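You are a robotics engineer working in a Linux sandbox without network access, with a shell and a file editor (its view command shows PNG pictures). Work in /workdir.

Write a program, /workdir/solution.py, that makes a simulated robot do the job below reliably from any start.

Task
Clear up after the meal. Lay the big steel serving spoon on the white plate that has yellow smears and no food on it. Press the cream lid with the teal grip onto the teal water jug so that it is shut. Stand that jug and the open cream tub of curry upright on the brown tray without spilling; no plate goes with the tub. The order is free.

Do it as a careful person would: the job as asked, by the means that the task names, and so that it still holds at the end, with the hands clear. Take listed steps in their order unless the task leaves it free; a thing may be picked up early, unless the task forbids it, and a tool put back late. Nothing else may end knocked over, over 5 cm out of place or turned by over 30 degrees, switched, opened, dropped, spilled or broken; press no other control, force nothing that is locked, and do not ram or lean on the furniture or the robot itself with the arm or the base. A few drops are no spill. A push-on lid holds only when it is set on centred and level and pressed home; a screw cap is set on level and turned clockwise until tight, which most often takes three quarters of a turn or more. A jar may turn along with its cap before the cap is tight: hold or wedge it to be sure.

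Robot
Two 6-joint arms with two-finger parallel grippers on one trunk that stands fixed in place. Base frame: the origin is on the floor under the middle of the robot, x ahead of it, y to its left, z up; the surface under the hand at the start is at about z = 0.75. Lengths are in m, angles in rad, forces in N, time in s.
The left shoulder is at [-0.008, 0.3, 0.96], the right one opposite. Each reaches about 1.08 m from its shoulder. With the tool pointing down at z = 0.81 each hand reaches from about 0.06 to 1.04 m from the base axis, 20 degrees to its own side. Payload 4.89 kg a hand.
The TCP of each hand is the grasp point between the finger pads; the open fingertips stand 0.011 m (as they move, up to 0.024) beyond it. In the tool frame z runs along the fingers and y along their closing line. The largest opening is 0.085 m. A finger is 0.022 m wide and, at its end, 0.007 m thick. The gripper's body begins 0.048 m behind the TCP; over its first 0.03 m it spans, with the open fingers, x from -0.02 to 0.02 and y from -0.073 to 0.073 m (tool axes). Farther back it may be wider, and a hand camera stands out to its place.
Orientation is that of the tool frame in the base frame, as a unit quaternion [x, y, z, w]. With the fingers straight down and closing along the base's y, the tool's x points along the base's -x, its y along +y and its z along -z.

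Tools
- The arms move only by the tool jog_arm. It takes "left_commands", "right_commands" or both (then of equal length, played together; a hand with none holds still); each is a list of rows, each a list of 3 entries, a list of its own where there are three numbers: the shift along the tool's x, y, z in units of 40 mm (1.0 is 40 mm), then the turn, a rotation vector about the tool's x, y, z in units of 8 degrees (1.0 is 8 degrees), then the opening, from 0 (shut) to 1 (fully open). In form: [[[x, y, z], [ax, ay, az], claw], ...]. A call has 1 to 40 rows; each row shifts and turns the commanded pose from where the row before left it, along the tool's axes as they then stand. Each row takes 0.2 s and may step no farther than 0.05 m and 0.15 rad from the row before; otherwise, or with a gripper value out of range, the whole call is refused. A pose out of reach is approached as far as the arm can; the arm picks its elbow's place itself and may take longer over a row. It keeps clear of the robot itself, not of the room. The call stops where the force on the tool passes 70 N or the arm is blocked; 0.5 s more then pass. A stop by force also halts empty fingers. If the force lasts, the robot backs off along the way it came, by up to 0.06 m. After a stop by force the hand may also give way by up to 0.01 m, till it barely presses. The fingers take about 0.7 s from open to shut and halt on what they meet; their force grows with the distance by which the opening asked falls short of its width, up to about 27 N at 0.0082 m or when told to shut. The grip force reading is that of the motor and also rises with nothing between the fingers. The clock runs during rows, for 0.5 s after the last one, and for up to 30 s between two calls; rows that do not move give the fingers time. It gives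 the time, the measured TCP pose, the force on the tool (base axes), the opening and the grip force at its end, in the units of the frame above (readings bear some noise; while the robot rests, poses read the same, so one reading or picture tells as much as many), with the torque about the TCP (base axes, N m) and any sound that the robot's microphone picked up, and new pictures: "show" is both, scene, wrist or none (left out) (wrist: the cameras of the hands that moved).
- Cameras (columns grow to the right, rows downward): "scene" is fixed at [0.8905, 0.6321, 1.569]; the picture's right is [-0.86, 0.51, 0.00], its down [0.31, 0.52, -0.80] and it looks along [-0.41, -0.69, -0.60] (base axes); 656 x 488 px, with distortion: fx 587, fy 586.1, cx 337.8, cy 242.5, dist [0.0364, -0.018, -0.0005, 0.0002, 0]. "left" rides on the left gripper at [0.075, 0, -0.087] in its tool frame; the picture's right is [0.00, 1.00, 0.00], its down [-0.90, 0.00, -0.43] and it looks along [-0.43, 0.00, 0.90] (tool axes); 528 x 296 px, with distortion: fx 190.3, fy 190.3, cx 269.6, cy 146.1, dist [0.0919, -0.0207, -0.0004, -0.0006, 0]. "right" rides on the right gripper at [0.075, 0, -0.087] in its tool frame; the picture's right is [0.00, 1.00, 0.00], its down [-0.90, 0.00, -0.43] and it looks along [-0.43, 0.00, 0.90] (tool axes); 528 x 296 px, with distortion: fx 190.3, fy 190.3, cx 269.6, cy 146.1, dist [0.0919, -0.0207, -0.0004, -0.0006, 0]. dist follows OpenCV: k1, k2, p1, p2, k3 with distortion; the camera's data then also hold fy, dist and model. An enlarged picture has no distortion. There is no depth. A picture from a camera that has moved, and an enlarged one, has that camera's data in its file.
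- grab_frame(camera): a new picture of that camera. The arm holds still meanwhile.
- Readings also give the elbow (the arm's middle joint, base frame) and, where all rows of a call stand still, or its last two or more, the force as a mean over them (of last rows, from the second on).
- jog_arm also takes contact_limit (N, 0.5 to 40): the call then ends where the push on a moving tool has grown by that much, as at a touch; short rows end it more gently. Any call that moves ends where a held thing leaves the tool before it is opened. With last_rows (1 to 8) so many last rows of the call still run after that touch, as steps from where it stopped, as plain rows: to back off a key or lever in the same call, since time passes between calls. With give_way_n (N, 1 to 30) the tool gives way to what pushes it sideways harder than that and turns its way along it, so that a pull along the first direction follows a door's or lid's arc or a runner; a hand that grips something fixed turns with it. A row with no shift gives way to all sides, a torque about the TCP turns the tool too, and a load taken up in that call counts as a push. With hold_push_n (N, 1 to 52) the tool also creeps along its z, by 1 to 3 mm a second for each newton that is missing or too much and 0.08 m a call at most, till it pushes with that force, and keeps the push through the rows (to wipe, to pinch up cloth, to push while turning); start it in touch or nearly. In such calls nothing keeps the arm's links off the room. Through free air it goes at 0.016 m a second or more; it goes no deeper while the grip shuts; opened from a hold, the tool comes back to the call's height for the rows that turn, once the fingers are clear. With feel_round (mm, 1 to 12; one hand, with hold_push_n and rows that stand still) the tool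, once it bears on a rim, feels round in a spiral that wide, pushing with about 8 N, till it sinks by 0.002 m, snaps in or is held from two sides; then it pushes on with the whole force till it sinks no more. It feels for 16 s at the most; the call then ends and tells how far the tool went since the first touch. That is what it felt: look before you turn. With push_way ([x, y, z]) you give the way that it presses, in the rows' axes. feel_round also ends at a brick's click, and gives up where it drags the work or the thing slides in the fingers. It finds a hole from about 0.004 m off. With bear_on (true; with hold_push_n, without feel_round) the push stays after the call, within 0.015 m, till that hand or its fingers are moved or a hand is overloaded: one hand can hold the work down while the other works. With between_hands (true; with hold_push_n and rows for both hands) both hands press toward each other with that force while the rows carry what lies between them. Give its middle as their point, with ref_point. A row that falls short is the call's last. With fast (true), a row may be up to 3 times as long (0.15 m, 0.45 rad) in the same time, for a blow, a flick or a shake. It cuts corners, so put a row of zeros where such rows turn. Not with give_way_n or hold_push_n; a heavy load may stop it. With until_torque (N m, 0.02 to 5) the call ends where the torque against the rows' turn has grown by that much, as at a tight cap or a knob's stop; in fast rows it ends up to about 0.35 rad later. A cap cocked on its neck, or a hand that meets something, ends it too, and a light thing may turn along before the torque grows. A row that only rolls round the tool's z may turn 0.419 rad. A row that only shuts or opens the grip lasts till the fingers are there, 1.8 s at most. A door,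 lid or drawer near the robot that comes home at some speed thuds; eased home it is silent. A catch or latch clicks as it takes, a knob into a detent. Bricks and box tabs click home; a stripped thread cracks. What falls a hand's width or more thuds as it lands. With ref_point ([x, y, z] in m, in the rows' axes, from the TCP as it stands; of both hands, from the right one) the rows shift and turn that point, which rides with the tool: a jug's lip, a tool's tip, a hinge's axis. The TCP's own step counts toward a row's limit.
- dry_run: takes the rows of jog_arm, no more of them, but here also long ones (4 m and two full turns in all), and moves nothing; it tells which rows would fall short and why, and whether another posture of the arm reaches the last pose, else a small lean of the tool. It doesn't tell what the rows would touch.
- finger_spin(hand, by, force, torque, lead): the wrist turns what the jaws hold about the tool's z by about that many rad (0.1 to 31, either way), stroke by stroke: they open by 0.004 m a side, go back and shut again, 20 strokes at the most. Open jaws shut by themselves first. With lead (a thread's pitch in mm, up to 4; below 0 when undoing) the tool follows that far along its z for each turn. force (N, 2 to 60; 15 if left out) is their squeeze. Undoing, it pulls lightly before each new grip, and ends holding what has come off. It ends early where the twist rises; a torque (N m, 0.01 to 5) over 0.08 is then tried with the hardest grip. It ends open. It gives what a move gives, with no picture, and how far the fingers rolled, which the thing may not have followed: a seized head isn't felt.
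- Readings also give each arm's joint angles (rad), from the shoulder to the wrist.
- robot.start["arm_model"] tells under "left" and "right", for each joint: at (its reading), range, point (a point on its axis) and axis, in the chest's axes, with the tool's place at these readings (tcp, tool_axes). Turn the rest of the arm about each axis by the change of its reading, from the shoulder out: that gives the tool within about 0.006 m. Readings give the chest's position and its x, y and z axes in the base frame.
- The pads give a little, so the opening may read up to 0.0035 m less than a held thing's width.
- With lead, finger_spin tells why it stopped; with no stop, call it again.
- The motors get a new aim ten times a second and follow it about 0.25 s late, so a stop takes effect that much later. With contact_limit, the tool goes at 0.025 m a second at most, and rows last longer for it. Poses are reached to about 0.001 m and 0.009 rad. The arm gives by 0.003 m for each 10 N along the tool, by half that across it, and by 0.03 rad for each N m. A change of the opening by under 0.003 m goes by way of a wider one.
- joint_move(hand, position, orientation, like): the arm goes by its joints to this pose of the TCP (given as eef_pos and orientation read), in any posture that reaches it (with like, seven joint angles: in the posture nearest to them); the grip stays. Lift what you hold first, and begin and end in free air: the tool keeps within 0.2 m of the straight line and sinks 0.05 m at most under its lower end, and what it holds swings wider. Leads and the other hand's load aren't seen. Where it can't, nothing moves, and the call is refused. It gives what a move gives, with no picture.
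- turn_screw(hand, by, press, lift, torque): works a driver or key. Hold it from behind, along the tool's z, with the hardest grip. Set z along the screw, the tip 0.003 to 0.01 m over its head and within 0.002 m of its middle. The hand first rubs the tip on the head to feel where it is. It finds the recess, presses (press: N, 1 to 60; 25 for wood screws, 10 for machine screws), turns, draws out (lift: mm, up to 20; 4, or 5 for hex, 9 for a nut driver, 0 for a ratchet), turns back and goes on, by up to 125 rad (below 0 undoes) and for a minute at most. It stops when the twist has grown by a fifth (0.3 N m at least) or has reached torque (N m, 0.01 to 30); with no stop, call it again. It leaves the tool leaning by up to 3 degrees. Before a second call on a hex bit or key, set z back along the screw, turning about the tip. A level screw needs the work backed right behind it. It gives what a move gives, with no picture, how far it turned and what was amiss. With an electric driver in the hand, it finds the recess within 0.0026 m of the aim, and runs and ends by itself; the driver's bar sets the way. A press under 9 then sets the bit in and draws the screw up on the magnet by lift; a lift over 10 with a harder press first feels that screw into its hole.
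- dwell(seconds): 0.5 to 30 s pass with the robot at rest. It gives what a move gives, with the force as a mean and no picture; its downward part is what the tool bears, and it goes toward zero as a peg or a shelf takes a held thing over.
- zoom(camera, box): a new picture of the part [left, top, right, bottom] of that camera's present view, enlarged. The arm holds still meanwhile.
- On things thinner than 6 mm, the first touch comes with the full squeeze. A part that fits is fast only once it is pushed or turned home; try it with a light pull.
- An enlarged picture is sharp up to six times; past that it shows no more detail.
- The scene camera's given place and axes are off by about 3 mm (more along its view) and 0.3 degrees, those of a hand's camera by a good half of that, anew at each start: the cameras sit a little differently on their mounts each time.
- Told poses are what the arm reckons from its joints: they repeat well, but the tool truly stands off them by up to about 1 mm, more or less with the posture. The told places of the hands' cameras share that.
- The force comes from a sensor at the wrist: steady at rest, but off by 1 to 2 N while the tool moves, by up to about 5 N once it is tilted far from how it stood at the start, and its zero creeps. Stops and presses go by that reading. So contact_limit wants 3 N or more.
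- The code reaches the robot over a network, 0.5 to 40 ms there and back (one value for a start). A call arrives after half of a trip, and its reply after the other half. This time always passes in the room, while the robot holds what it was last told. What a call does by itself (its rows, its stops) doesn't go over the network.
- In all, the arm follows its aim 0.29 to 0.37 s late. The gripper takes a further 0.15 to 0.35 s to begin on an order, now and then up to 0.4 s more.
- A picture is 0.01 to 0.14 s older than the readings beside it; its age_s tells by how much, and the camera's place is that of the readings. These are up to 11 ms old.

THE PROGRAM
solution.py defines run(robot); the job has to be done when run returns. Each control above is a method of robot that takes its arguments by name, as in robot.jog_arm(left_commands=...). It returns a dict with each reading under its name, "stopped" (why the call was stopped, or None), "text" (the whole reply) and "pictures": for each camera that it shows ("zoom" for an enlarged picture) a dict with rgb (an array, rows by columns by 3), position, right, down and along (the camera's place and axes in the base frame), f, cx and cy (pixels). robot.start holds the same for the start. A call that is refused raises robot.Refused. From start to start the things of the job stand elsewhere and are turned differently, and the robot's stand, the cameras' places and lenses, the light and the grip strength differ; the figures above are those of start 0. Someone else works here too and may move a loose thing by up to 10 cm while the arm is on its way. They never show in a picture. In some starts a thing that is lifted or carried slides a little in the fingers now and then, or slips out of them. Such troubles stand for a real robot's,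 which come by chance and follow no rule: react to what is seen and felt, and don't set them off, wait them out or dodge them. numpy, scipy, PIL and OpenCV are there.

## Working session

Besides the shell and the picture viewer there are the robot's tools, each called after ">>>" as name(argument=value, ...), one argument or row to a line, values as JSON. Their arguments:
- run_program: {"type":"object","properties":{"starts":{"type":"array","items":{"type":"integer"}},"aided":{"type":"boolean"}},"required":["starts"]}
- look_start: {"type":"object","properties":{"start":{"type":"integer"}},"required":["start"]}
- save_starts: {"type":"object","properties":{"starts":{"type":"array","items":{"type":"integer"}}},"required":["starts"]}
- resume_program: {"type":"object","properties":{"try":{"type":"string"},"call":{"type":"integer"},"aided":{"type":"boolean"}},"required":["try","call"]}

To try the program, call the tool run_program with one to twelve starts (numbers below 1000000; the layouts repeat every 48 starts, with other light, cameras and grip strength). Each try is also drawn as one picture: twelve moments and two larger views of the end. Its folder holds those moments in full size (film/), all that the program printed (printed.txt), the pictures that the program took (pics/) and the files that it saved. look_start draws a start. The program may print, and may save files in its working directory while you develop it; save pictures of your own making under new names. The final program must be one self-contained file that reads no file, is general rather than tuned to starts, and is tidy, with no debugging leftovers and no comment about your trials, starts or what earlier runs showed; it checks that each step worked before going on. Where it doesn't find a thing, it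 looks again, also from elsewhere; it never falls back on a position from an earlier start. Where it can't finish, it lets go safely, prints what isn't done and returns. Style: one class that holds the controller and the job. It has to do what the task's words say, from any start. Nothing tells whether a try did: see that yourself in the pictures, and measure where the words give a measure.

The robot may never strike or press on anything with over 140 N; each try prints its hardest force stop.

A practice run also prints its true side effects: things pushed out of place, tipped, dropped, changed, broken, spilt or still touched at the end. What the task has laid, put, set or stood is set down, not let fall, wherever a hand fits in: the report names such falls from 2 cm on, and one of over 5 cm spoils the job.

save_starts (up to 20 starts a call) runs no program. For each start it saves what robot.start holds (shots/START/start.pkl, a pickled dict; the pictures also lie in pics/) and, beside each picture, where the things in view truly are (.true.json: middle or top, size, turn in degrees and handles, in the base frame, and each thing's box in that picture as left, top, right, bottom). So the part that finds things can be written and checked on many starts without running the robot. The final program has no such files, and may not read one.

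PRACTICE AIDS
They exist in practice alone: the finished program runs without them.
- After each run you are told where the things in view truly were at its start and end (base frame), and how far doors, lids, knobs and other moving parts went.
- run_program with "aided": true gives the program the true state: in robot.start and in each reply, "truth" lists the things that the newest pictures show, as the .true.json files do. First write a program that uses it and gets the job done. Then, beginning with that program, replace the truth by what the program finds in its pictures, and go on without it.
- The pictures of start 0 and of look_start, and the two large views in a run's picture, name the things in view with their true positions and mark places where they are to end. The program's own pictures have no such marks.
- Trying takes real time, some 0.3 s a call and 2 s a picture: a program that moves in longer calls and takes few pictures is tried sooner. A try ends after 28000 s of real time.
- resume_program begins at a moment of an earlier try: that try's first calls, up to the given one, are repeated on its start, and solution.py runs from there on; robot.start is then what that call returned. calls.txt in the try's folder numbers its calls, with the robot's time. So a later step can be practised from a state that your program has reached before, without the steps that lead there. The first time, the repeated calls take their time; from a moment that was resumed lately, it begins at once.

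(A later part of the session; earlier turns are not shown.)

```bash
cd /workdir && ls && wc -l src/*.py && cat src/a_head.py src/b_vision.py
```

```text
dev
pics
runs
shots
solution.py
src
start0
view
   80 src/a_head.py
  263 src/b_vision.py
  162 src/c_plan.py
  406 src/d_job.py
  911 total
"""Clear up after the meal: jug and curry tub onto the tray, lid onto the jug, spoon onto its plate.

Things are found by matching their outlines and colours in the pictures.
A place is (x, y, z, turn, pitch, roll): of a thing's outline, or of a hand's TCP.
At (0, 0, 0) a hand points down and closes along y, with its camera on the near side.
Lengths are in m, angles in degrees, forces in N.
"""
import itertools
import re
from collections import namedtuple

import cv2
import numpy as np
from scipy.spatial.transform import Rotation

TABLE = 0.75
SIDES = {"left": 1, "right": -1}
TOOL_FLIP = np.array([-1.0, 1.0, -1.0])  # between the axes of a hand's place and those of its tool frame


# ---------------------------------------------------------------- geometry

def place(xy, z, turn=0.0, pitch=0.0, roll=0.0):
    return np.array([xy[0], xy[1], z, turn, pitch, roll], float)


def raised(at, by):
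    return at + np.array([0, 0, by, 0, 0, 0])


def toward(angle):
    return np.stack([np.cos(np.radians(angle)), np.sin(np.radians(angle))], -1)


def bearing(vector):
    return np.degrees(np.arctan2(vector[..., 1], vector[..., 0]))


def wrapped(angle):
    return (angle + 180.0) % 360.0 - 180.0


def unit(vectors):
    return vectors / np.linalg.norm(vectors, axis=-1, keepdims=True)


def apart(a, b):
    return float(np.hypot(a[0] - b[0], a[1] - b[1]))


def axes(at):
    """Rotation matrices of one place or of many. A positive pitch lowers the +x end."""
    turns = Rotation.from_euler("ZYX", at[..., 3:].reshape(-1, 3), degrees=True)
    return turns.as_matrix().reshape(*at.shape[:-1], 3, 3)


def angles(matrix):
    return Rotation.from_matrix(matrix).as_euler("ZYX", degrees=True)


def spread(at, points):
    """Where points given in a place's own axes lie, for one place or for many."""
    return at[..., None, :3] + np.asarray(points) @ np.swapaxes(axes(at), -1, -2)


def joined(at, offset):
    """Where a place given in another place's own axes lies. Either may be many."""
    position = at[..., :3] + (axes(at) @ offset[..., :3, None])[..., 0]
    return np.concatenate([position, angles(axes(at) @ axes(offset))], -1)


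def inverse(at):
    return np.r_[-at[:3] @ axes(at), angles(axes(at).T)]


def backed(at, by):
    """A hand's place drawn back along its fingers."""
    return joined(at, place((0, 0), by))


# ---------------------------------------------------------------- what the things look like

Shape = namedtuple("Shape", "heights points tangents colour patch halo turns tilt sure")


def arc(radius, start=0.0, end=360.0, centre=(0.0, 0.0)):
    return np.array(centre) + np.array(radius) * toward(np.linspace(start, end, 60))


def rounded_box(length, width, corner):
    inner = np.array([length, width]) / 2 - corner
    line = np.vstack([arc(corner, a, a + 90, inner * np.sign(toward(a + 45))) for a in (0, 90, 180, 270)])
    return np.vstack([line, line[:1]])


def spouted(radius, tip):
    return np.vstack([(tip, 0), arc(radius, 21, 339), (tip, 0)])


def grid(xs, ys, z):
    return np.array([(x, y, z) for x in xs for y in ys])


def level(points, z):
    return np.c_[points, np.full(len(points), z)]


def traced(lines, count):
    """Evenly spaced points of some lines, with their tangents."""
    lines = [line if line.shape[1] == 3 else level(line, 0.0) for line in lines]
    starts = np.vstack([line[:-1] for line in lines])
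    steps = np.vstack([np.diff(line, axis=0) for line in lines])
    lengths = np.linalg.norm(steps, axis=1)
    ends = np.cumsum(lengths)
    marks = (np.arange(count) + 0.5) / count * ends[-1]
    i = np.searchsorted(ends, marks)
    tangents = steps[i] / lengths[i, None]
    return starts[i] + tangents * (marks - ends[i] + lengths[i])[:, None], tangents


def dotted(line, z, count=16):
    return traced([level(line, z)], count)[0]


def shape(heights, lines, colour=None, patch=None, halo=None, turns=range(0, 360, 4), tilt=0.0, sure=0.6):
    """An outline and the heights over the table at which to seek it.

    Its colour is on the patch and not on the halo. It counts as seen from a likeness of `sure`.
    """
    return Shape(heights, *traced(lines, 180), colour, patch, halo, turns, tilt, sure)


SPOON_SIDE = np.array([(-105, 0), (-100, 5), (-91, 8.5), (-80, 9.8), (-60, 9), (-40, 7.2), (-20, 5.6),
                       (0, 4.7), (20, 4.6), (36, 5), (46, 8.5)]) / 1000
SHAPES = {
    "tray": shape([0.02], [rounded_box(0.428, 0.318, 0.042), level(rounded_box(0.392, 0.282, 0.03), -0.016)],
                  "brown", dotted(rounded_box(0.41, 0.3, 0.04), 0, 32), dotted(rounded_box(0.45, 0.34, 0.05), 0, 32),
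                  range(-90, 90, 2), sure=0.52),
    "jug": shape([0.22], [spouted(0.0753, 0.106), arc(0.0722, 25, 335)],
                 "teal", grid(np.linspace(-0.106, -0.086, 5), (-0.004, 0.004), -0.014), dotted(arc(0.045), -0.014)),
    "lid": shape([0.016, 0.034, 0.226], [spouted(0.0745, 0.107)],
                 "teal", grid(np.linspace(-0.018, 0.018, 9), (0,), 0.008), dotted(arc(0.042), 0.008)),
    "tub": shape([0.067, 0.084], [rounded_box(0.141, 0.1335, 0.026), rounded_box(0.13, 0.1225, 0.022)],
                 "curry", grid(np.linspace(-0.04, 0.04, 5), np.linspace(-0.036, 0.036, 5), -0.04),
                 dotted(rounded_box(0.135, 0.128, 0.022), -0.04), range(-90, 90, 4)),
    "spoon": shape([0.033, 0.021, 0.009],
                   [SPOON_SIDE, SPOON_SIDE * (1, -1), arc((0.029, 0.0273), -160, 160, (0.075, 0))],
                   "steel", dotted(arc(0.018, centre=(0.075, 0)), 0), dotted(arc(0.038, -150, 150, (0.075, 0)), 0),
                   range(0, 360, 3), tilt=3.0),
    "plate": shape([0.027], [arc(0.0925), arc(0.0895)], turns=[0], sure=0.55),
    "other jug": shape([0.243], [arc(0.081)], "pink", dotted(arc(0.065), 0), dotted(arc(0.1), 0), [0]),
}
# The edges of an open finger's pad that its hand's camera sees, in the axes of the hand's place.
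PAD_EDGES = np.array([(-11.3, 43.5, -11), (-11.3, 43.5, 27.6), (-11.3, 51.8, 27.6), (-11.3, 51.8, -11),
                      (-11.3, 43.5, -11), (11.3, 43.5, -11), (11.3, 43.5, 20)]) / 1000
PADS = shape([], [PAD_EDGES, PAD_EDGES * (1, -1, 1)])
# Bounds of log(red / green) and of log(green / blue), with the light's own tint taken out.
COLOURS = {
    "teal": ((-2.0, -0.14), (-0.13, 0.2)),
    "curry": ((0.1, 0.7), (0.7, 9.0)),
    "brown": ((0.07, 0.38), (0.02, 0.33)),
    "pink": ((0.17, 0.6), (-0.25, 0.04)),
    "steel": ((0.05, 0.19), (0.08, 0.31)),
}


# ---------------------------------------------------------------- finding things in pictures

def developed(picture):
    """The picture with its logarithm and its white-balanced tints added."""
    light = np.log(picture["rgb"].astype(np.float32) + 6)
    smooth = cv2.GaussianBlur(light, (0, 0), 0.9)
    tint = smooth[..., :2] - smooth[..., 1:]
    pale = (smooth[..., 1] >= np.percentile(smooth[..., 1], 60)) & (np.abs(tint).max(-1) < 0.3)
    if pale.any():
        tint = tint - np.median(tint[pale], axis=0)
    return dict(picture, light=light, tint=tint)


def project(picture, points):
    """Column and row of points in a picture, and whether they are in view."""
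    rays = points - picture["position"]
    depth = np.maximum(rays @ picture["along"], 1e-3)
    x, y = rays @ picture["right"] / depth, rays @ picture["down"] / depth
    r2 = np.minimum(x * x + y * y, 3.0)
    k1, k2, p1, p2, k3 = picture.get("dist", np.zeros(5))
    radial = 1 + r2 * (k1 + r2 * (k2 + r2 * k3))
    u = picture["cx"] - 0.5 + picture["f"] * (x * radial + 2 * p1 * x * y + p2 * (r2 + 2 * x * x))
    v = picture["cy"] - 0.5 + picture.get("fy", picture["f"]) * (y * radial + p1 * (r2 + 2 * y * y) + 2 * p2 * x * y)
    rows, columns = picture["rgb"].shape[:2]
    return u, v, (r2 < 3.0) & (u > 1) & (u < columns - 2) & (v > 1) & (v < rows - 2)


def sample(picture, image, points):
    """An image's values at a two-dimensional array of points, and whether they are in view."""
    u, v, seen = project(picture, points)
    return cv2.remap(image, u.astype(np.float32), v.astype(np.float32), cv2.INTER_LINEAR,
                     borderMode=cv2.BORDER_REPLICATE), seen


def pixel_size(picture, at):
    return float(np.linalg.norm(at[:3] - picture["position"]) / picture["f"])


def level_grid(at, count, cell):
    """A square of level points round a place; x grows along its first index, y along its second."""
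    offsets = np.arange(-count, count + 1) * cell
    return np.dstack(np.meshgrid(at[0] + offsets, at[1] + offsets, [at[2]], indexing="ij"))


def colour_mask(picture, colour):
    low, high = np.transpose(COLOURS[colour])
    return ((picture["tint"] > low) & (picture["tint"] < high)).all(-1).astype(np.float32)


def edge_maps(picture, plane, blur, ways):
    """For each of so many directions, how clearly an edge faces that way at each point of a plane."""
    top, seen = sample(picture, cv2.GaussianBlur(picture["light"], (0, 0), blur), plane)
    gx, gy = (cv2.Sobel(top, cv2.CV_32F, *order, scale=1 / 8) for order in ((0, 1), (1, 0)))
    cos, sin = (gx * gx - gy * gy).mean(-1), (2 * gx * gy).mean(-1)
    power = np.hypot(cos, sin) + 1e-12
    clear = power / (power + 0.012 ** 2) * cv2.erode(seen.astype(np.float32), None)
    return [cv2.dilate(clear * np.maximum((cos * c + sin * s) / power, 0) ** 6, np.ones((3, 3)))
            for c, s in toward(np.arange(ways) * 360 / ways).astype(np.float32)]


def candidates(picture, name, near, radius, most):
    """(score, place) where a thing's outline and colour fit best, within a radius and at the same height."""
    form, ways = SHAPES[name], 18
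    size = np.linalg.norm(form.points, axis=1).max() + 0.02
    cell = max(0.9 * pixel_size(picture, near), size / 70, radius / 200)
    inner, border = int(radius / cell) + 1, int(size / cell) + 2
    plane = level_grid(near, inner + border, cell)
    edges = edge_maps(picture, plane, max(0.6, 0.5 * cell / pixel_size(picture, near)), ways)
    if form.colour:
        coloured = np.multiply(*sample(picture, colour_mask(picture, form.colour), plane + (0, 0, form.patch[0, 2])))

    def gathered(maps, points):
        total = np.zeros((2 * inner + 1,) * 2, np.float32)
        for image, (i, j) in zip(maps, np.rint(points[:, :2] / cell).astype(int) + border):
            total += image[i:i + 2 * inner + 1, j:j + 2 * inner + 1]
        return total / len(points)

    scores = []
    for turn in form.turns:
        turned = axes(place((0, 0), 0, turn)).T
        facing = np.rint((bearing(form.tangents[::2] @ turned) + 90) * ways / 180).astype(int) % ways
        score = gathered([edges[k] for k in facing], form.points[::2] @ turned)
        if form.colour:
            patch, halo = (gathered(itertools.repeat(coloured), p @ turned) for p in (form.patch, form.halo))
            score *= (0.3 + 0.7 * patch) * (1 - 0.7 * halo)
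        scores.append(score)
    best, best_turn = np.max(scores, axis=0), np.argmax(scores, axis=0)
    found = []
    for _ in range(most):
        i, j = np.unravel_index(best.argmax(), best.shape)
        if best[i, j] < 0.2:
            break
        found.append((best[i, j], place(plane[i + border, j + border], near[2], form.turns[best_turn[i, j]])))
        cv2.circle(best, (int(j), int(i)), int(0.25 * size / cell), 0, -1)
    return found


def edge_strengths(picture, image, span, form, places):
    """How much more the light changes across an outline than along it, at each point of it."""
    points = spread(places, form.points)
    rays = unit(points - picture["position"])
    across = unit(np.cross(rays, form.tangents @ np.swapaxes(axes(places), -1, -2)))

    def change(way):
        (a, seen), (b, _) = (sample(picture, image, points + s * way) for s in (span, -span))
        return np.sqrt(((a - b) ** 2).mean(-1)) * seen

    return np.maximum(change(across) - 2 * change(np.cross(rays, across)), 0)


def fitted(pictures, form, at, slack):
    """A place moved onto the edges in some pictures; `slack` is how far each of its six numbers may be off."""
    pixels = np.array([pixel_size(picture, at) for picture in pictures])
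    random = np.random.default_rng(0)
    ray = at[:3] - pictures[0]["position"]
    for spans, share in ((np.maximum(0.002, 1.3 * pixels), 1.0), (np.maximum(0.0007, 0.8 * pixels), 0.4)):
        views = [(picture, cv2.GaussianBlur(picture["light"], (0, 0), 0.7 * span / pixel), span)
                 for picture, span, pixel in zip(pictures, spans, pixels)]
        width = np.multiply(slack, share)
        for _ in range(8):
            steps = random.normal(size=(120, 6)) * width
            tries = at + steps
            tries[:, :2] += steps[:, 2:3] * ray[:2] / ray[2]
            scores = sum(np.log1p(edge_strengths(*view, form, tries) / 0.04).mean(-1) for view in views)
            best = np.argsort(scores)[-15:]
            at, width = tries[best].mean(0), 0.3 * width + 0.7 * np.sqrt((steps[best] ** 2).mean(0))
    return at


def outline_shown(picture, form, at):
    """The share of an outline that shows at a place."""
    pixel = pixel_size(picture, at)
    span = max(0.001, pixel)
    image = cv2.GaussianBlur(picture["light"], (0, 0), 0.7 * span / pixel)
    return float(np.minimum(edge_strengths(picture, image, span, form, at[None]) / 0.04, 1).mean())


def likeness(picture, form, at):
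    """The share of an outline that shows at a place, lessened where the colours do not suit."""
    score = outline_shown(picture, form, at)
    if form.colour:
        mask = colour_mask(picture, form.colour)
        patch, halo = (coloured[seen].sum() / max(seen.sum(), 1) for coloured, seen in
                       (sample(picture, mask, spread(at[None], p)) for p in (form.patch, form.halo)))
        score *= min(1.0, 0.2 + 1.6 * patch) * (1 - 0.7 * halo)
    return score


def ranked(pairs):
    return sorted(pairs, key=lambda pair: -pair[0])


def sightings(picture, name, near, radius, most):
    """(likeness, place) of what looks like a thing within a radius, the best first."""
    form = SHAPES[name]
    rough = [pair for height in form.heights
             for pair in candidates(picture, name, place(near, TABLE + height), radius, most)]
    found = []
    for _, at in ranked(rough)[:most]:
        shift = max(0.002, 1.2 * pixel_size(picture, at))
        close = np.linalg.norm(at[:3] - picture["position"]) < 0.35  # only then does its size tell its height
        at = fitted([picture], form, at, (shift, shift, 0.002 * close, 2.5, form.tilt * close, 0))
        found.append((likeness(picture, form, at), at))
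    return ranked(found)


def plate_marks(picture, plate):
    """The shares of a plate that are smeared yellow and that are covered with food."""
    plane = level_grid(raised(plate, -0.01), 40, 0.002)
    tint, seen = sample(picture, picture["tint"], plane)
    inside = seen & (np.linalg.norm(plane[..., :2] - plate[:2], axis=-1) < 0.078)
    red, yellow = cv2.GaussianBlur(tint, (0, 0), 0.8)[inside].T
    food = (red > 0.14) & (yellow > 0.28)
    smeared = ~food & (red > -0.1) & (yellow > np.percentile(yellow, 20) + 0.07)
    return float(smeared.mean()), float(food.mean())
```

```bash
cd /workdir && cat src/c_plan.py
```

```text
# ---------------------------------------------------------------- grips, room for the arm, routes

# Grips are hand places in the thing's axes, spots are the thing's places in the axes of what it goes onto.
Chore = namedtuple("Chore", "words onto grips spots opening widths touch open_vessel")
Plan = namedtuple("Plan", "cost name hand grip spot")


def wall_grips(walls, z, slant):
    """Pinches of a vessel's wall, given by direction and distance, with the camera on either side."""
    return [place(distance * toward(way), z, way + 90 * side, 0, slant * side)
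            for way, distance in walls for side in (-1, 1)]


def tray_spots(z):
    return np.array([place((x, y), z, turn) for x in (-0.105, 0.105) for y in (-0.04, 0, 0.04)
                     for turn in range(0, 360, 15)])


CHORES = {
    "jug": Chore("stand the jug on the tray", "tray",
                 wall_grips([(way, 0.0725) for way in (90, 270, 60, 120, 240, 300)], -0.024, 2), tray_spots(0.202),
                 opening=0.5, widths=(0.001, 0.012), touch=9, open_vessel=True),
    "lid": Chore("press the lid onto the jug", "jug",
                 [place((0, 0), 0.014, turn) for turn in (4, 184)], np.array([place((0, 0), 0.004)]),
                 opening=0.4, widths=(0.004, 0.013), touch=4, open_vessel=False),
    "spoon": Chore("lay the serving spoon on the smeared plate", "plate",
                   [place((x, 0), 0.01, turn) for x in (-0.005, -0.03) for turn in (0, 180)],
                   np.array([place(-0.012 * toward(turn), 0.002, turn, 3) for turn in range(135, 226, 15)]),
                   opening=0.33, widths=(0.004, 0.022), touch=3, open_vessel=False),
    "tub": Chore("stand the curry tub on the tray", "tray",
                 wall_grips([(0, 0.061), (180, 0.061), (90, 0.0565), (270, 0.0565)], -0.007, 19), tray_spots(0.047),
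                 opening=0.35, widths=(0.001, 0.009), touch=4, open_vessel=True),
}
HOVER = 0.15  # how far a hand stands back from a grip to look at the thing
LIFT = 0.046  # clears plates and the tray's rim
TOO_TIGHT = 4.0  # the crowding from which a move is not tried
# Things as upright cylinders (x, y, radius), with their foot and top measured from the outline.
BULKS = {
    "tub": ([(0, 0, 0.086)], -0.063, 0.0),
    "jug": ([(0, 0, 0.077), (-0.1, 0, 0.027), (0.085, 0, 0.023)], -0.218, 0.0),
    "lid": ([(0, 0, 0.076), (0.085, 0, 0.023)], -0.016, 0.014),
    "spoon": ([(-0.085, 0, 0.02), (-0.03, 0, 0.02), (0.075, 0, 0.03)], -0.016, 0.005),
    "other jug": ([(0, 0, 0.09)], -0.243, 0.02),
}
HAND_BULK = np.array([(0, 0, -0.024, 0.03), (0, 0.04, 0.02, 0.035), (0, -0.04, 0.02, 0.035), (-0.075, 0, 0.06, 0.04)])
ARM_RADII = np.array([0.06, 0.07, 0.082, 0.065, 0.065, 0.065, 0.08])  # round the points of arm_pose


def cylinders(name, at, top):
    """Rows (x, y, z, radius) of a thing at a place, with the z of their top or of their foot."""
    circles, *ends = BULKS[name]
    circles = np.array(circles)
    return np.c_[spread(at, level(circles[:, :2], ends[top])), circles[:, 2]]


def obstacles_among(things, *but):
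    """The cylinders of the things that stand higher than plates."""
    return np.reshape([row for name, at in things.items() if name in BULKS and name not in but
                       for row in cylinders(name, at, top=True) if row[2] > TABLE + 0.035], (-1, 4))


def laden_bulk(name, grip):
    return np.vstack([HAND_BULK, cylinders(name, inverse(grip), top=False)])


def arm_pose(hand, places):
    """The way the arm points, points along its wrist and forearm, and the reach to spare outward and inward."""
    side, link, offset = SIDES[hand], 0.408, 0.134
    base, up = np.array([0.06, 0.42 * side, 0.96]), axes(places)[..., 2]
    wrist = places[..., :3] + 0.242 * up
    out = np.linalg.norm((wrist - base)[..., :2], axis=-1)
    way = bearing(wrist - base) + side * np.degrees(np.arcsin(np.minimum(offset / out, 1)))
    across = toward(way + 90) @ np.eye(2, 3)
    knuckle = wrist - 0.1 * unit(np.cross(across, up))
    forearm = knuckle + side * offset * across
    span = np.linalg.norm(forearm - base, axis=-1)
    bend = np.sqrt(np.maximum(link ** 2 - span ** 2 / 4, 0))[..., None]
    elbow = (base + forearm) / 2 + bend * np.cross(unit(forearm - base), across)
    points = [wrist, knuckle] + [forearm + share * (elbow - forearm) for share in (0, 0.25, 0.5, 0.75, 1)]
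    return way, np.stack(points, -2), np.stack([2 * link - 0.015 - span, out - 0.2], -1)


def unwound(hand, places):
    """The same places, their turns counted so that the wrist passes no end stop between any two."""
    way, places = arm_pose(hand, places)[0], places.copy()
    places[..., 3] = way + wrapped(places[..., 3] - way)
    return places


def crowding(hand, places, obstacles, bulk=HAND_BULK):
    """A cost for each place: near 0 with room to spare, 1 at an obstacle or at the end of the arm's range."""
    way, links, reach = arm_pose(hand, places)
    roll = (170 - np.abs(wrapped(places[..., 3] - way))) / 500
    feet = np.concatenate([spread(places, bulk[:, :3]), links - np.outer(ARM_RADII, (0, 0, 1))], -2)[..., None, :]
    radii = np.r_[bulk[:, 3], ARM_RADII][:, None]
    beside = np.linalg.norm(feet[..., :2] - obstacles[:, :2], axis=-1) - radii - obstacles[:, 3]
    gaps = np.maximum(beside, feet[..., 2] - obstacles[:, 2]).min(-1, initial=1.0)
    return np.exp(-np.concatenate([gaps, reach, roll[..., None]], -1) / 0.01).sum(-1)


def route(hand, start, goal, obstacles, bulk=HAND_BULK, low=False):
    """The cost and the places of the best of many curves that bend aside and upward, or only aside if `low`."""
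    ends = unwound(hand, np.array([start, goal]))
    aside = toward(bearing(goal - start) + 90)
    t = np.linspace(0, 1, 31)[:, None]
    weights = np.hstack([(1 - t) ** 3, t ** 3, 3 * t * (1 - t) ** 2, 3 * t ** 2 * (1 - t)])
    curves = []
    for bend, rise in itertools.product(np.linspace(-0.25, 0.25, 11), [0] if low else [-0.2, 0, 0.06, 0.12, 0.2, 0.3]):
        pulls = ends + place(bend * aside, 0)
        pulls[:, 2] = np.maximum(ends[:, 2], ends[:, 2].max() + rise)
        curves.append(weights @ np.vstack([ends, pulls]))
    curves = np.array(curves)
    tight = crowding(hand, curves, obstacles, bulk)
    lengths = np.linalg.norm(np.diff(curves[..., :3], axis=1), axis=-1).sum(-1)
    costs = tight.max(-1) - tight[:, 0] + np.minimum(tight, 1).mean(-1) + 0.2 * lengths
    return costs.min(), curves[costs.argmin()]


def plans_for(things, name, hands=SIDES):
    """Hands, grips and spots for a chore, beginning with those that leave the most room all the way."""
    chore, plans = CHORES[name], []
    obstacles = obstacles_among(things, name)
    for hand, (rank, grip) in itertools.product(hands, enumerate(chore.grips)):
        bulk = laden_bulk(name, grip)
        ends = unwound(hand, joined(np.vstack([things[name], joined(things[chore.onto], chore.spots)]), grip))
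        costs = np.r_[crowding(hand, ends[:1], obstacles) + 0.01 * rank,
                      crowding(hand, ends[1:], obstacles_among(things, name, chore.onto))]
        costs += crowding(hand, backed(ends, HOVER), obstacles) + crowding(hand, raised(ends, LIFT), obstacles, bulk)
        costs += np.abs(ends[:, 3] - ends[0, 3]) / 2000
        best_turns = {tuple(chore.spots[k - 1, :2]): k for k in np.argsort(-costs) if k}
        for k in best_turns.values():
            if costs[0] + costs[k] < TOO_TIGHT:
                way = route(hand, *raised(ends[[0, k]], LIFT), obstacles, bulk, chore.open_vessel)[0]
                plans.append(Plan(costs[0] + way + costs[k], name, hand, grip, chore.spots[k - 1]))
    return sorted((plan for plan in plans if plan.cost < TOO_TIGHT), key=lambda plan: plan.cost)


def with_foresight(things, jug_plans):
    """The best plan for each spot of the tall jug, with the cost of the other chores added."""
    for plan in {tuple(plan.spot[:2]): plan for plan in reversed(jug_plans)}.values():
        then, cost = dict(things, jug=joined(things["tray"], plan.spot)), plan.cost
        for name, chore in CHORES.items():
            if name != "jug" and name in then and chore.onto in then:
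                plans = plans_for(then, name)
                cost += plans[0].cost if plans else 2 * TOO_TIGHT
                then[name] = joined(then[chore.onto], plans[0].spot) if plans else then[name]
        yield plan._replace(cost=cost)


def jog_rows(path, step, claw):
    """Rows for jog_arm that follow a path by so many m each at the most, and turn at a pace to match."""
    changes = np.diff(path, axis=0)
    efforts = np.maximum(np.linalg.norm(changes[:, :3], axis=1) / step,
                         np.linalg.norm(changes[:, 3:], axis=1) / min(7.0, 220 * step))
    marks = np.r_[0, np.cumsum(efforts + 1e-9)]
    even = np.linspace(0, marks[-1], int(np.ceil(marks[-1])) + 1)
    places = np.transpose([np.interp(even, marks, column) for column in path.T])
    tools = axes(places) * TOOL_FLIP
    return [[(shift @ a / 0.04).tolist(), (Rotation.from_matrix(a.T @ b).as_rotvec(degrees=True) / 8).tolist(), claw]
            for shift, a, b in zip(np.diff(places[:, :3], axis=0), tools, tools[1:])]
```

```bash
cd /workdir && cat src/d_job.py
```

```text
# ---------------------------------------------------------------- the controller and the job

# Where a hand waits, out of the other's way and with the table in view.
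POSTS = {hand: place((0.36, 0.62 * side), 1.3, -62 * side, -25) for hand, side in SIDES.items()}
LOOKOUTS = [("right", place((0.41, -0.15), 1.25, 172, 30)), ("right", place((0.52, -0.22), 1.28, 0, 12)),
            ("right", place((0.58, -0.25), 1.18, 90, 12)), ("left", place((0.55, 0.15), 1.25, 0, 15)),
            ("left", place((0.42, -0.02), 1.2, -45, 0))]
EXPECTED = 0.12  # added to the likeness of a thing that is seen where it was


class Setback(Exception):
    """A step did not work out."""


class ClearUp:
    """One hand works at a time while the other waits at its post and watches."""

    def __init__(self, robot):
        self.robot = robot
        self.state = robot.start
        self.hand = "left"
        self.claws = dict.fromkeys(SIDES, 1.0)
        self.camera_errors = {hand: [] for hand in SIDES}
        self.things = {}  # where each thing was last known to be
        self.unsure = set(SHAPES)  # things to be searched for before they are used
        self.underplate = None
        self.close_up = None  # the picture that bore out the last sighting
        self.load = None  # the plan of the thing in the fingers
        self.misses = []  # grips at which the fingers got no hold
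        self.snapped = False

    # ------------------------------------------------------------ moving

    def here(self, hand=None):
        hand = hand or self.hand
        tool = Rotation.from_quat(self.state[f"{hand}_orientation"]).as_matrix()
        return np.r_[self.state[f"{hand}_eef_pos"], angles(tool * TOOL_FLIP)]

    def width(self):
        return self.state[f"{self.hand}_gripper_width"]

    def listen(self):
        """The lid snaps as it goes home and pops as it comes off."""
        for sound in re.findall(r"\b(snap|pop)\b", " ".join(re.findall("heard.*", self.state["text"]))):
            self.snapped = sound == "snap"

    def jog(self, rows, **options):
        """Plays rows with the working hand and tells whether they ended at a touch."""
        for first in range(0, len(rows), 40):
            self.state = self.robot.jog_arm(**{f"{self.hand}_commands": rows[first:first + 40]}, **options)
            stopped = self.state["stopped"] or ""
            self.listen()
            if self.load and ("left the tool" in stopped or self.width() < CHORES[self.load.name].widths[0] / 2):
                lost, self.load = self.load, None
                self.things[lost.name] = joined(self.here(), inverse(lost.grip))
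                raise Setback(f"the {lost.name} slipped out of the fingers")
            if "as was asked" in stopped:
                return True
            if stopped:
                raise Setback(stopped)
        return False

    def hold_still(self, rows=1, **options):
        self.jog([[[0, 0, 0], [0, 0, 0], self.claws[self.hand]]] * rows, **options)

    def set_claw(self, opening):
        self.claws[self.hand] = opening
        self.hold_still()

    def move(self, goal, step=0.03, **options):
        """Goes straight toward a place and tells whether it ended at a touch."""
        path = unwound(self.hand, np.array([self.here(), goal]))
        return self.jog(jog_rows(path, step, self.claws[self.hand]), **options)

    def arrive(self, goal):
        """Makes up what a move fell short by."""
        if np.linalg.norm((self.here() - goal)[:3]) > 0.0015:
            self.move(goal, 0.01)
        if np.linalg.norm((self.here() - goal)[:3]) > 0.01:
            raise Setback("the hand did not get to its place")

    def travel(self, goal):
        """Goes to a place round the things on the table; slowly and low with an open vessel."""
        gently = bool(self.load) and CHORES[self.load.name].open_vessel
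        room = [obstacles_among(self.things)]
        if self.load:
            room = obstacles_among(self.things, self.load.name), laden_bulk(self.load.name, self.load.grip)
        cost, path = route(self.hand, self.here(), goal, *room, low=gently)
        if cost > TOO_TIGHT:
            raise Setback("the hand has no clear way")
        self.jog(jog_rows(path, 0.02 if gently else 0.04, self.claws[self.hand]))
        self.arrive(goal)

    def use(self, hand):
        if hand != self.hand:
            self.travel(POSTS[self.hand])
            self.hand = hand

    # ------------------------------------------------------------ looking

    def corrected(self, camera, picture):
        if self.camera_errors.get(camera):
            error = axes(self.here(camera)) @ np.median(self.camera_errors[camera], axis=0)
            return dict(picture, position=picture["position"] - error)
        return picture

    def frame(self, camera):
        """A whole picture. Open fingers in it tell how their camera truly sits on its mount."""
        picture = developed(self.robot.grab_frame(camera=camera)["pictures"][camera])
        if self.claws.get(camera) == 1.0:
            hand = self.here(camera)
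            pads = fitted([picture], PADS, hand, (0.002, 0.002, 0.003, 0, 0, 0))
            self.camera_errors[camera].append((pads - hand)[:3] @ axes(hand))
        return self.corrected(camera, picture)

    def enlarged(self, camera, frame, name, at):
        """An enlarged picture of a thing's place, or None if that is mostly out of view."""
        outline = SHAPES[name].points
        u, v, seen = project(frame, spread(at, outline + 0.025 * unit(outline)))
        if seen.mean() < 0.3:
            return None
        rows, columns = frame["rgb"].shape[:2]
        box = np.clip([u.min(), v.min(), u.max() + 1, v.max() + 1], 0, [columns, rows] * 2).astype(int).tolist()
        return self.corrected(camera, developed(self.robot.zoom(camera=camera, box=box)["pictures"]["zoom"]))

    def is_as_before(self, name, at):
        if name not in self.things:
            return False
        folds = {"plate": 0, "tub": 2, "tray": 2}.get(name, 1)
        return apart(at, self.things[name]) < 0.025 and abs(wrapped(folds * (at - self.things[name])[3])) < 15

    def is_the_plate(self, picture, at):
        if self.is_as_before("plate", at):
            return True
        if self.underplate is not None and apart(at, self.underplate) < 0.06:
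            return False
        smeared, food = plate_marks(picture, at)
        return smeared > 0.08 and food < 0.08

    def sight(self, camera, frame, name, near, radius, most=3):
        """The place of a thing within a radius, borne out by an enlarged picture, or None."""
        best, top, tried = None, SHAPES[name].sure, []
        for hint, rough in sightings(frame, name, near, radius, most):
            if hint < 0.3 or top > 0.75:
                break
            if any(apart(rough, other) < 0.025 for other in tried):
                continue
            tried.append(rough)
            picture = self.enlarged(camera, frame, name, rough)
            for score, at in sightings(picture, name, rough, 0.03, 2) if picture else []:
                score += EXPECTED * self.is_as_before(name, at)
                if score > top and (name != "plate" or self.is_the_plate(picture, at)):
                    best, top, self.close_up = at, score, picture
        return best

    def search(self, *names):
        """Looks over the whole table, from one lookout after another, until all these things are found."""
        for hand, lookout in LOOKOUTS:
            missing = [name for name in names if name in self.unsure]
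            if not missing:
                return
            self.use(hand)
            self.travel(lookout)
            frame = self.frame(hand)
            for name in missing:
                at = self.sight(hand, frame, name, lookout, 0.6, most=12)
                if at is not None:
                    self.things[name] = at
                    self.unsure.remove(name)
                if self.underplate is None:
                    self.underplate = self.things.get("tub")
        if self.unsure.intersection(names):
            raise Setback(f"the {min(self.unsure.intersection(names))} is nowhere to be seen")

    def look_at(self, name):
        """Finds a thing anew with the working hand, else from elsewhere. Tells whether it is where it was."""
        before = self.things[name]
        at = self.sight(self.hand, self.frame(self.hand), name, before, 0.13)
        if at is None:
            self.unsure.add(name)
            self.search(name)
            return False
        if name == "tub":  # it looks the same after half a turn
            at[3] = before[3] + wrapped(2 * (at[3] - before[3])) / 2
        unmoved, self.things[name] = self.is_as_before(name, at), at
        return unmoved

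    def has_moved(self, name):
        """Whether the first camera that sees a thing sees it away from its place, which is then renewed."""
        for camera in sorted(SIDES, key=lambda hand: hand != self.hand):
            at = self.sight(camera, self.frame(camera), name, self.things[name], 0.13)
            if at is not None:
                if self.is_as_before(name, at):
                    return False
                self.things[name] = at
                return True
        return False

    # ------------------------------------------------------------ handling

    def plan(self, name, hands=SIDES):
        """The best plan among the grips that have failed the least."""
        plans = plans_for(self.things, name, hands)
        if not plans:
            self.unsure |= {name, CHORES[name].onto}
            raise Setback(f"no hand has room to carry the {name}")
        misses = [self.misses.count((name, plan.hand, *plan.grip)) for plan in plans]
        plans = [plan for plan, count in zip(plans, misses) if count == min(misses)]
        return min(with_foresight(self.things, plans) if name == "jug" else plans, key=lambda plan: plan.cost)

    def drop_place(self, plan):
        return joined(joined(self.things[CHORES[plan.name].onto], plan.spot), plan.grip)

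    def inspect_goal(self, name):
        """Looks closely at what a thing goes onto, with the hand that is to carry it."""
        for _ in range(4):
            plan = self.plan(name)
            self.use(plan.hand)
            self.travel(backed(self.drop_place(plan), HOVER))
            if self.look_at(CHORES[name].onto):
                return
        raise Setback(f"the {CHORES[name].onto} is not seen clearly")

    def hover(self, name, hands):
        """Brings a hand over a thing until it sees it where it expected it."""
        for _ in range(4):
            plan = self.plan(name, hands)
            self.use(plan.hand)
            self.travel(backed(joined(self.things[name], plan.grip), HOVER))
            if self.look_at(name):
                return plan
        raise Setback(f"the {name} is not seen clearly")

    def measure(self, name):
        """A second, nearer view tells how high a thing lies and whether it leans."""
        frame, form = self.frame(self.hand), SHAPES[name]
        at = fitted([self.close_up, frame], form, self.things[name], (0.001, 0.001, 0.006, 1, 3, 3 * (name != "spoon")))
        if outline_shown(frame, form, at) < 0.4:
            raise Setback(f"the {name} is no longer under the hand")
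        at[4:] *= np.hypot(*at[4:]) > 4
        self.things[name] = at

    def grasp(self, plan):
        name, chore = plan.name, CHORES[plan.name]
        self.claws[self.hand] = chore.opening
        self.move(backed(joined(self.things[name], plan.grip), 0.07))
        self.measure(name)
        grip = joined(self.things[name], plan.grip)
        self.arrive(backed(grip, 0.06))
        if self.move(grip, 0.005, contact_limit=3.5):
            self.move(backed(self.here(), 0.002))
        if self.here()[2] < grip[2] + 0.018:
            self.set_claw(0.0)
        if not chore.widths[0] < self.width() < chore.widths[1]:
            self.misses.append((name, plan.hand, *plan.grip))
            raise Setback(f"the fingers did not get hold of the {name}")
        self.load = plan

    def seen_grip(self):
        """The grip as the hand's camera shows it, else as it was taken."""
        if self.load.name == "spoon":  # the fingers hide too much of it
            return self.load.grip
        hand, frame, form = self.here(), self.frame(self.hand), SHAPES[self.load.name]
        found = [(0.42, self.load.grip)]
        for slid in (0, 0.008, 0.016, 0.024):
            guess = joined(backed(hand, -slid), inverse(self.load.grip))
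            at = fitted([frame], form, guess, (0.002, 0.002, 0.002, 0, 0, 0))
            in_view = max(project(frame, spread(at, form.points))[2].mean(), 0.3)
            found.append((outline_shown(frame, form, at) / in_view - 12 * apart(at, guess), joined(inverse(at), hand)))
        return ranked(found)[0][1]

    def lift(self):
        self.move(raised(self.here(), LIFT), 0.008)
        if self.seen_grip()[2] > self.load.grip[2] + 0.011:
            raise Setback(f"the {self.load.name} has slid in the fingers")

    def carry(self):
        """Brings the load over its spot and follows a goal that has been moved."""
        onto = CHORES[self.load.name].onto
        self.travel(raised(self.drop_place(self.load), LIFT))
        if onto != "jug" and self.has_moved(onto):  # the lid hides the jug, so its seat is felt
            self.travel(raised(self.drop_place(self.load), LIFT))

    def lower(self, drop):
        """Lowers the load until it is borne and tells how far over the expected height that was."""
        if not self.move(raised(drop, -0.025), 0.003, contact_limit=CHORES[self.load.name].touch):
            raise Setback(f"nothing bears the {self.load.name}")
        return self.here()[2] - drop[2]

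    def press_lid(self):
        seat = self.drop_place(self.load._replace(grip=self.seen_grip()))
        self.arrive(raised(seat, 0.03))
        if self.lower(seat) > 0.006:
            raise Setback("the lid did not sink into the jug's mouth")
        for force in (30, 45):
            self.hold_still(8, hold_push_n=force)
            if self.snapped:
                return
        raise Setback("the lid did not snap home")

    def release(self):
        """Opens the fingers and draws them out, to where their camera shows what they held."""
        if self.load:
            name, self.things[self.load.name] = self.load.name, joined(self.here(), inverse(self.load.grip))
            self.load = None
            self.set_claw(CHORES[name].opening)
        elif self.claws[self.hand] == 0.0:
            self.set_claw(0.35)
        if self.claws[self.hand] < 1.0:
            clear = backed(self.here(), HOVER)
            self.move(clear)
            self.set_claw(1.0)
            self.arrive(clear)

    def put_back(self):
        """After a setback: sets the load down where it came from, else where it is, and frees the hand."""
        try:
            if self.load:
                home = joined(self.things[self.load.name], self.load.grip)
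                floor = max(home[2], self.drop_place(self.load)[2])
                self.move(raised(self.here(), max(0.0, floor + LIFT - self.here()[2])), 0.01)
                self.travel(raised(home, LIFT))
                self.lower(home)
        except Setback:
            if self.load:
                self.move(raised(self.here(), TABLE - self.here()[2]), 0.004, contact_limit=CHORES[self.load.name].touch)
        self.release()

    # ------------------------------------------------------------ the job

    def in_place(self, name):
        onto = CHORES[name].onto
        if self.unsure & {name, onto}:
            return False
        x, y, z = joined(inverse(self.things[onto]), self.things[name])[:3]
        if onto == "tray":
            return abs(x) < 0.135 and abs(y) < 0.08
        return np.hypot(x, y) < 0.06 and abs(z) < 0.03

    def is_done(self, name):
        return self.in_place(name) and (name != "lid" or self.snapped)

    def do(self, name):
        onto, hands = CHORES[name].onto, SIDES
        self.search(name, onto)
        if name == "jug" and self.in_place("lid"):
            raise Setback("the lid covers the jug's rim")
        if name == "lid":
            self.snapped = False
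            if not self.is_done("jug"):
                raise Setback("the jug has to stand on the tray first")
            if not self.in_place("lid"):
                self.inspect_goal(name)
                hands = [self.hand]
        plan = self.hover(name, hands)
        if self.is_done(name):
            return
        self.grasp(plan)
        self.lift()
        self.carry()
        if name == "lid":
            self.press_lid()
        elif self.lower(self.drop_place(plan)) > 0.035:
            raise Setback(f"something is in the way on the {onto}")
        self.release()
        self.look_at(name)
        if name != "lid":
            self.has_moved(onto)
        if not self.is_done(name):
            raise Setback(f"the {name} did not stay on the {onto}")

    def attempt(self, step, *arguments):
        """Runs a step and tells whether it worked."""
        try:
            step(*arguments)
            return True
        except (Setback, self.robot.Refused) as trouble:
            print(f"Setback: {trouble}.")
            return False

    def review(self):
        """Makes sure that everything is still where it was left."""
        self.use(LOOKOUTS[0][0])
        self.travel(LOOKOUTS[0][1])
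        for name in ("tray", "tub", "lid", "plate", "spoon"):
            if name in self.things:
                self.has_moved(name)

    def work(self):
        self.attempt(self.search, *SHAPES)
        for _ in range(2):
            for name in CHORES:
                for _ in range(5):
                    if self.is_done(name) or self.attempt(self.do, name):
                        break
                    self.attempt(self.put_back)
            self.attempt(self.review)
            if all(map(self.is_done, CHORES)):
                break
        self.attempt(self.travel, POSTS[self.hand])
        undone = [chore.words for name, chore in CHORES.items() if not self.is_done(name)]
        print("Not done: " + "; ".join(undone) + "." if undone else "All done.")


def run(robot):
    ClearUp(robot).work()
```

```bash
cd /workdir && ls runs | tail -12; cat dev/hook.py; cat dev/drop2.py; cat dev/build.sh; cat dev/summ.py; cat dev/ed.py
```

```text
012_start60
012_start61
012_start66
013_start60
014_start102
014_start104
014_start109
014_start110
014_start111
014_start114
014_start98
014_start99


# ======== dev only ========
import pickle, time as _time
np.set_printoptions(precision=3,suppress=True,linewidth=200)
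_LOG=[]; _DATA=[]; _T={}
def _log(*a): _LOG.append(' '.join(str(x) for x in a))
def _true(name):
    n,s,off,h={'tray':('canteen tray',.43,0,.02),'jug':('water jug',.229,.009,.218),'lid':('jug lid',.182,-.0163,.016),'tub':('food tub',.136,0,.063),'spoon':('serving spoon',.208,0,0),'plate':('curry plate',.185,0,.027),'other jug':('jug lid',.162,0,0)}[name]
    for (a,b),t in _T.items():
        if a==n and abs(b-s)<.003:
            z=t['foot_top_z'][0]+h
            if name=='other jug': z=TABLE+.243
            if name=='spoon': z=t['centre'][2]+.007
            return place(np.array(t['centre'][:2])+off*toward(t['yaw']),z,t['yaw']+(180 if name=='spoon' else 0))
class _Robot:
    def __init__(s,r): s.r=r; s.start=r.start; s.Refused=r.Refused; s.job=None; s.upd(r.start)
    def upd(s,r):
        for t in r.get('truth') or []:
            k=(t['name'],t.get('size',[0])[0]); o=_T.get(k); _T[k]=t
            if o and 'piece' not in k[0] and 'scrap' not in k[0] and 'crumb' not in k[0] and 'tumbler' not in k[0] and 'centre' in t and np.linalg.norm(np.array(t['centre'])-o['centre'])>.004:
                j=s.job
                if j.load and j.load.name in k[0] and k[1] not in(.241,.162):
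                    _log('     held',(joined(inverse(j.here()),_true(j.load.name))-inverse(j.load.grip))[:4]*[1e3,1e3,1e3,1],'tilt',t.get('tilt'))
                else: _log('     MOVED',k,o['centre'],o.get('yaw'),'->',t['centre'],t.get('yaw'),t.get('tilt'))
    def __getattr__(s,n):
        def f(**kw):
            r=getattr(s.r,n)(**kw)
            if n=='jog_arm':
                h=s.job.hand; s.job.state=r
                _log(f"  t={r['time']:.1f} {h[0]} n={len(kw[h+'_commands'])}",{k:v for k,v in kw.items() if 'comm' not in k} or '',np.round(s.job.here()[:3],4).tolist(),np.round(s.job.here()[3:],1).tolist(),'F',r[h+'_force'],'M',r[h+'_moment'],'w',r[h+'_gripper_width'],(r['stopped'] or '')[:60],*[l for l in r['text'].split('\n') if 'heard' in l or 'leant' in l])
            s.upd(r); return r
        return f
_sightings=sightings
def sightings(picture,name,near,radius,most):
    f=_sightings(picture,name,near,radius,most); t=_true(name)
    def d(p):
        if t is None: return str(np.round(p[:5],3).tolist())
        e=p-t; e[3]=0 if name in('plate','other jug') else wrapped(2*e[3])/2 if name in('tub','tray') else wrapped(e[3])
        return ('T'+str(np.round(e[:5]*[1e3,1e3,1e3,1,1],1).tolist())) if apart(p,t)<.02 else 'F'+str(np.round(p[:2],2).tolist())
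    _log('    see',name,'zoom' if radius<.04 else f'r={radius}',*[f'{l:.2f}{d(p)}'.replace(' ','') for l,p in f[:3 if radius>.04 else 1]],np.array(plate_marks(picture,f[0][1])) if f and name=='plate' and radius<.04 else '')
    _DATA.append((name,{k:v for k,v in picture.items() if k not in('light','tint')},near,radius,most,t))
    return f
_shown=outline_shown; _H=[]
def outline_shown(picture,form,at):
    import sys
    l=_shown(picture,form,at); who=sys._getframe(1).f_code.co_name
    if who!='likeness':
        name=[n for n in SHAPES if SHAPES[n] is form][0]; t=_true(name); _H.append((l if who=='measure' else l/max(project(picture,spread(at,form.points))[2].mean(),.3)-12*apart(at,sys._getframe(1).f_locals['guess']),at))
        if who=='measure' or len(_H)==4:
            b,a=max(_H,key=lambda p:p[0]); o=max([x for x,y in _H if abs(y[2]-a[2])>.007]+[0]); _H.clear()
            _log('    close',name,round(b,2),'' if t is None else (a-t)[:3]*1e3,who.strip('<>'),'other',round(o,2),a[4:]); _DATA.append((name,{k:v for k,v in picture.items() if k not in('light','tint')},a,0,who,t))
    return l
def _wrap(n):
    g=getattr(ClearUp,n)
    def f(s,*a,**k):
        if n!='plan': _log(n.upper(),*[x for x in a if isinstance(x,(str,list))])
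        try: r=g(s,*a,**k)
        except Setback as e:
            if n=='do': _log('SETBACK',e)
            raise
        if n=='plan': _log('PLAN',r.name,r.hand,round(r.cost,2),r.grip,r.spot)
        elif r is not None and n in('lower','has_moved'): _log('  ->',n,r)
        return r
    setattr(ClearUp,n,f)
for _n in 'do plan search grasp lift carry lower press_lid release put_back review has_moved'.split():
    if hasattr(ClearUp,_n): _wrap(_n)
def run(robot):
    _LOG.clear(); _DATA.clear(); _T.clear()
    r=_Robot(robot); j=r.job=ClearUp(r)
    try: _main(j)
    finally:
        open('log.txt','w').write('\n'.join(_LOG)+'\n'); pickle.dump(_DATA,open('data.pkl','wb')); print('t',j.state['time'])
def _main(j): j.work()

def _main(j):
    rng=np.random.default_rng(int(j.robot.start['pictures']['scene']['f']*1000))
    todo=set(_WHICH[rng.integers(len(_WHICH))]); carry=j.carry
    def carry2():
        name=j.load.name
        if name in todo:
            todo.remove(name); g=CHORES[name].open_vessel
            _,path=route(j.hand,j.here(),raised(j.drop_place(j.load),LIFT),obstacles_among(j.things,name),laden_bulk(name,j.load.grip),g)
            rows=jog_rows(path,.02 if g else .04,0.0); f=rng.uniform(0,.9); n=int(len(rows)*f)
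            rows=rows[:n+3]
            for r in rows[n:]: r[2]=0.3
            print('drop',name,round(f,2))
            j.robot.jog_arm(**{j.hand+'_commands':rows}); j.hold_still(4)
        return carry()
    j.carry=carry2
    j.work()
_WHICH=[('jug','spoon'),('lid','tub')]
#!/bin/bash
cd /workdir; cat src/a_head.py src/b_vision.py src/c_plan.py src/d_job.py "$@" > solution.py && python3 -c "import solution" && wc -l solution.py
import sys,glob,re,numpy as np,collections
np.set_printoptions(precision=2,suppress=True,linewidth=200)
G=collections.defaultdict(list);B=collections.defaultdict(list);C=collections.defaultdict(list);X=collections.defaultdict(list)
for pat in sys.argv[1:]:
  for f in sorted(glob.glob(f'/workdir/runs/{pat}*/log.txt')):
    run=f.split('/')[-2]; ph='';do=''; L=open(f).read().split('\n'); ev=[]
    for i,l in enumerate(L):
        if l[:1].isupper():
            w=l.split()
            if w[0]=='DO': do=w[1]
            if w[0]=='PLAN': X['cost '+w[1]].append(float(w[3]))
            elif w[0]=='SETBACK' or (w[0]=='SEARCH' and i): ev.append(l[:90])
            elif not(ph=='REVIEW' and w[0]=='HAS_MOVED'): ph=w[0]
        m=re.match(r'    see (.*) zoom (\d\.\d\d)([TF]?)(\[.*?\])',l)
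        if m: (B if m[3]=='F' else G)[(m[1],ph)].append([float(m[2])]+eval(m[4]))
        m=re.match(r'    close (\w+) (\S+) (\[.*\])? (\w+)',l)
        if m: C[(m[1],m[4])].append([float(m[2])]+([float(x) for x in m[3][1:-1].split()] if m[3] else [0,0,0]))
        if '-> lower' in l: X['lower '+do].append(1e3*float(l.split()[-1]))
        if 'has_moved True' in l or 'hold_push_n\': 45' in l: ev.append(l[:80])
        if 'leant' in l: ev.append(l[l.index('the ',l.index('leant')-25):])
        if '  MOVED' in l: ev.append(ph+' '+do+l[4:150])
        if 'heard' in l and 'snap' not in l: ev.append(do+' '+l[l.index('heard'):])
    if ev: print(run,*ev[:14],sep='\n   ')
for k in sorted(set(G)|set(B)):
    g=np.array(G[k]) if G[k] else np.zeros((1,6)); print(k,len(g),'low',np.sort(g[:,0])[:4],'med',np.median(g[:,0]).round(2),'false',np.sort([b[0] for b in B[k]])[-2:],'err',np.abs(g[g[:,0]>.6,1:5]).max(0,initial=0))
for k,v in C.items(): v=np.array(v); print(k,len(v),np.sort(v[:,0])[:4],np.abs(v[:,1:]).max(0))
print({k:(round(min(v),1),round(max(v),1)) for k,v in X.items()})
V,P,J,H='/workdir/src/b_vision.py','/workdir/src/c_plan.py','/workdir/src/d_job.py','/workdir/dev/hook.py'
def sub(f,a,b):
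    s=open(f).read(); assert s.count(a)==1,(f,a,s.count(a)); open(f,'w').write(s.replace(a,b))
def between(f,a,b,new):
    s=open(f).read(); i=s.index(a); j=s.index(b,i); open(f,'w').write(s[:i]+new+s[j:])
```

```bash
cd /workdir && d=$(ls -d runs/014_*104*); ls $d; cat $d/printed.txt | head -60; wc -l $d/log.txt
```

```text
calls.txt
data.pkl
film
film.png
log.txt
pics
printed.txt
solution.py
drop lid 0.38
Setback: the lid slipped out of the fingers.
Setback: the lid did not snap home.
Setback: no hand has room to carry the lid.
Setback: no hand has room to carry the lid.
Setback: no hand has room to carry the lid.
drop tub 0.03
Setback: the tub slipped out of the fingers.
Setback: no hand has room to carry the lid.
Setback: no hand has room to carry the lid.
Setback: no hand has room to carry the lid.
Setback: no hand has room to carry the lid.
Setback: no hand has room to carry the lid.
Not done: stand the jug on the tray; press the lid onto the jug.
t 431.8
448 runs/014_start104/log.txt
```

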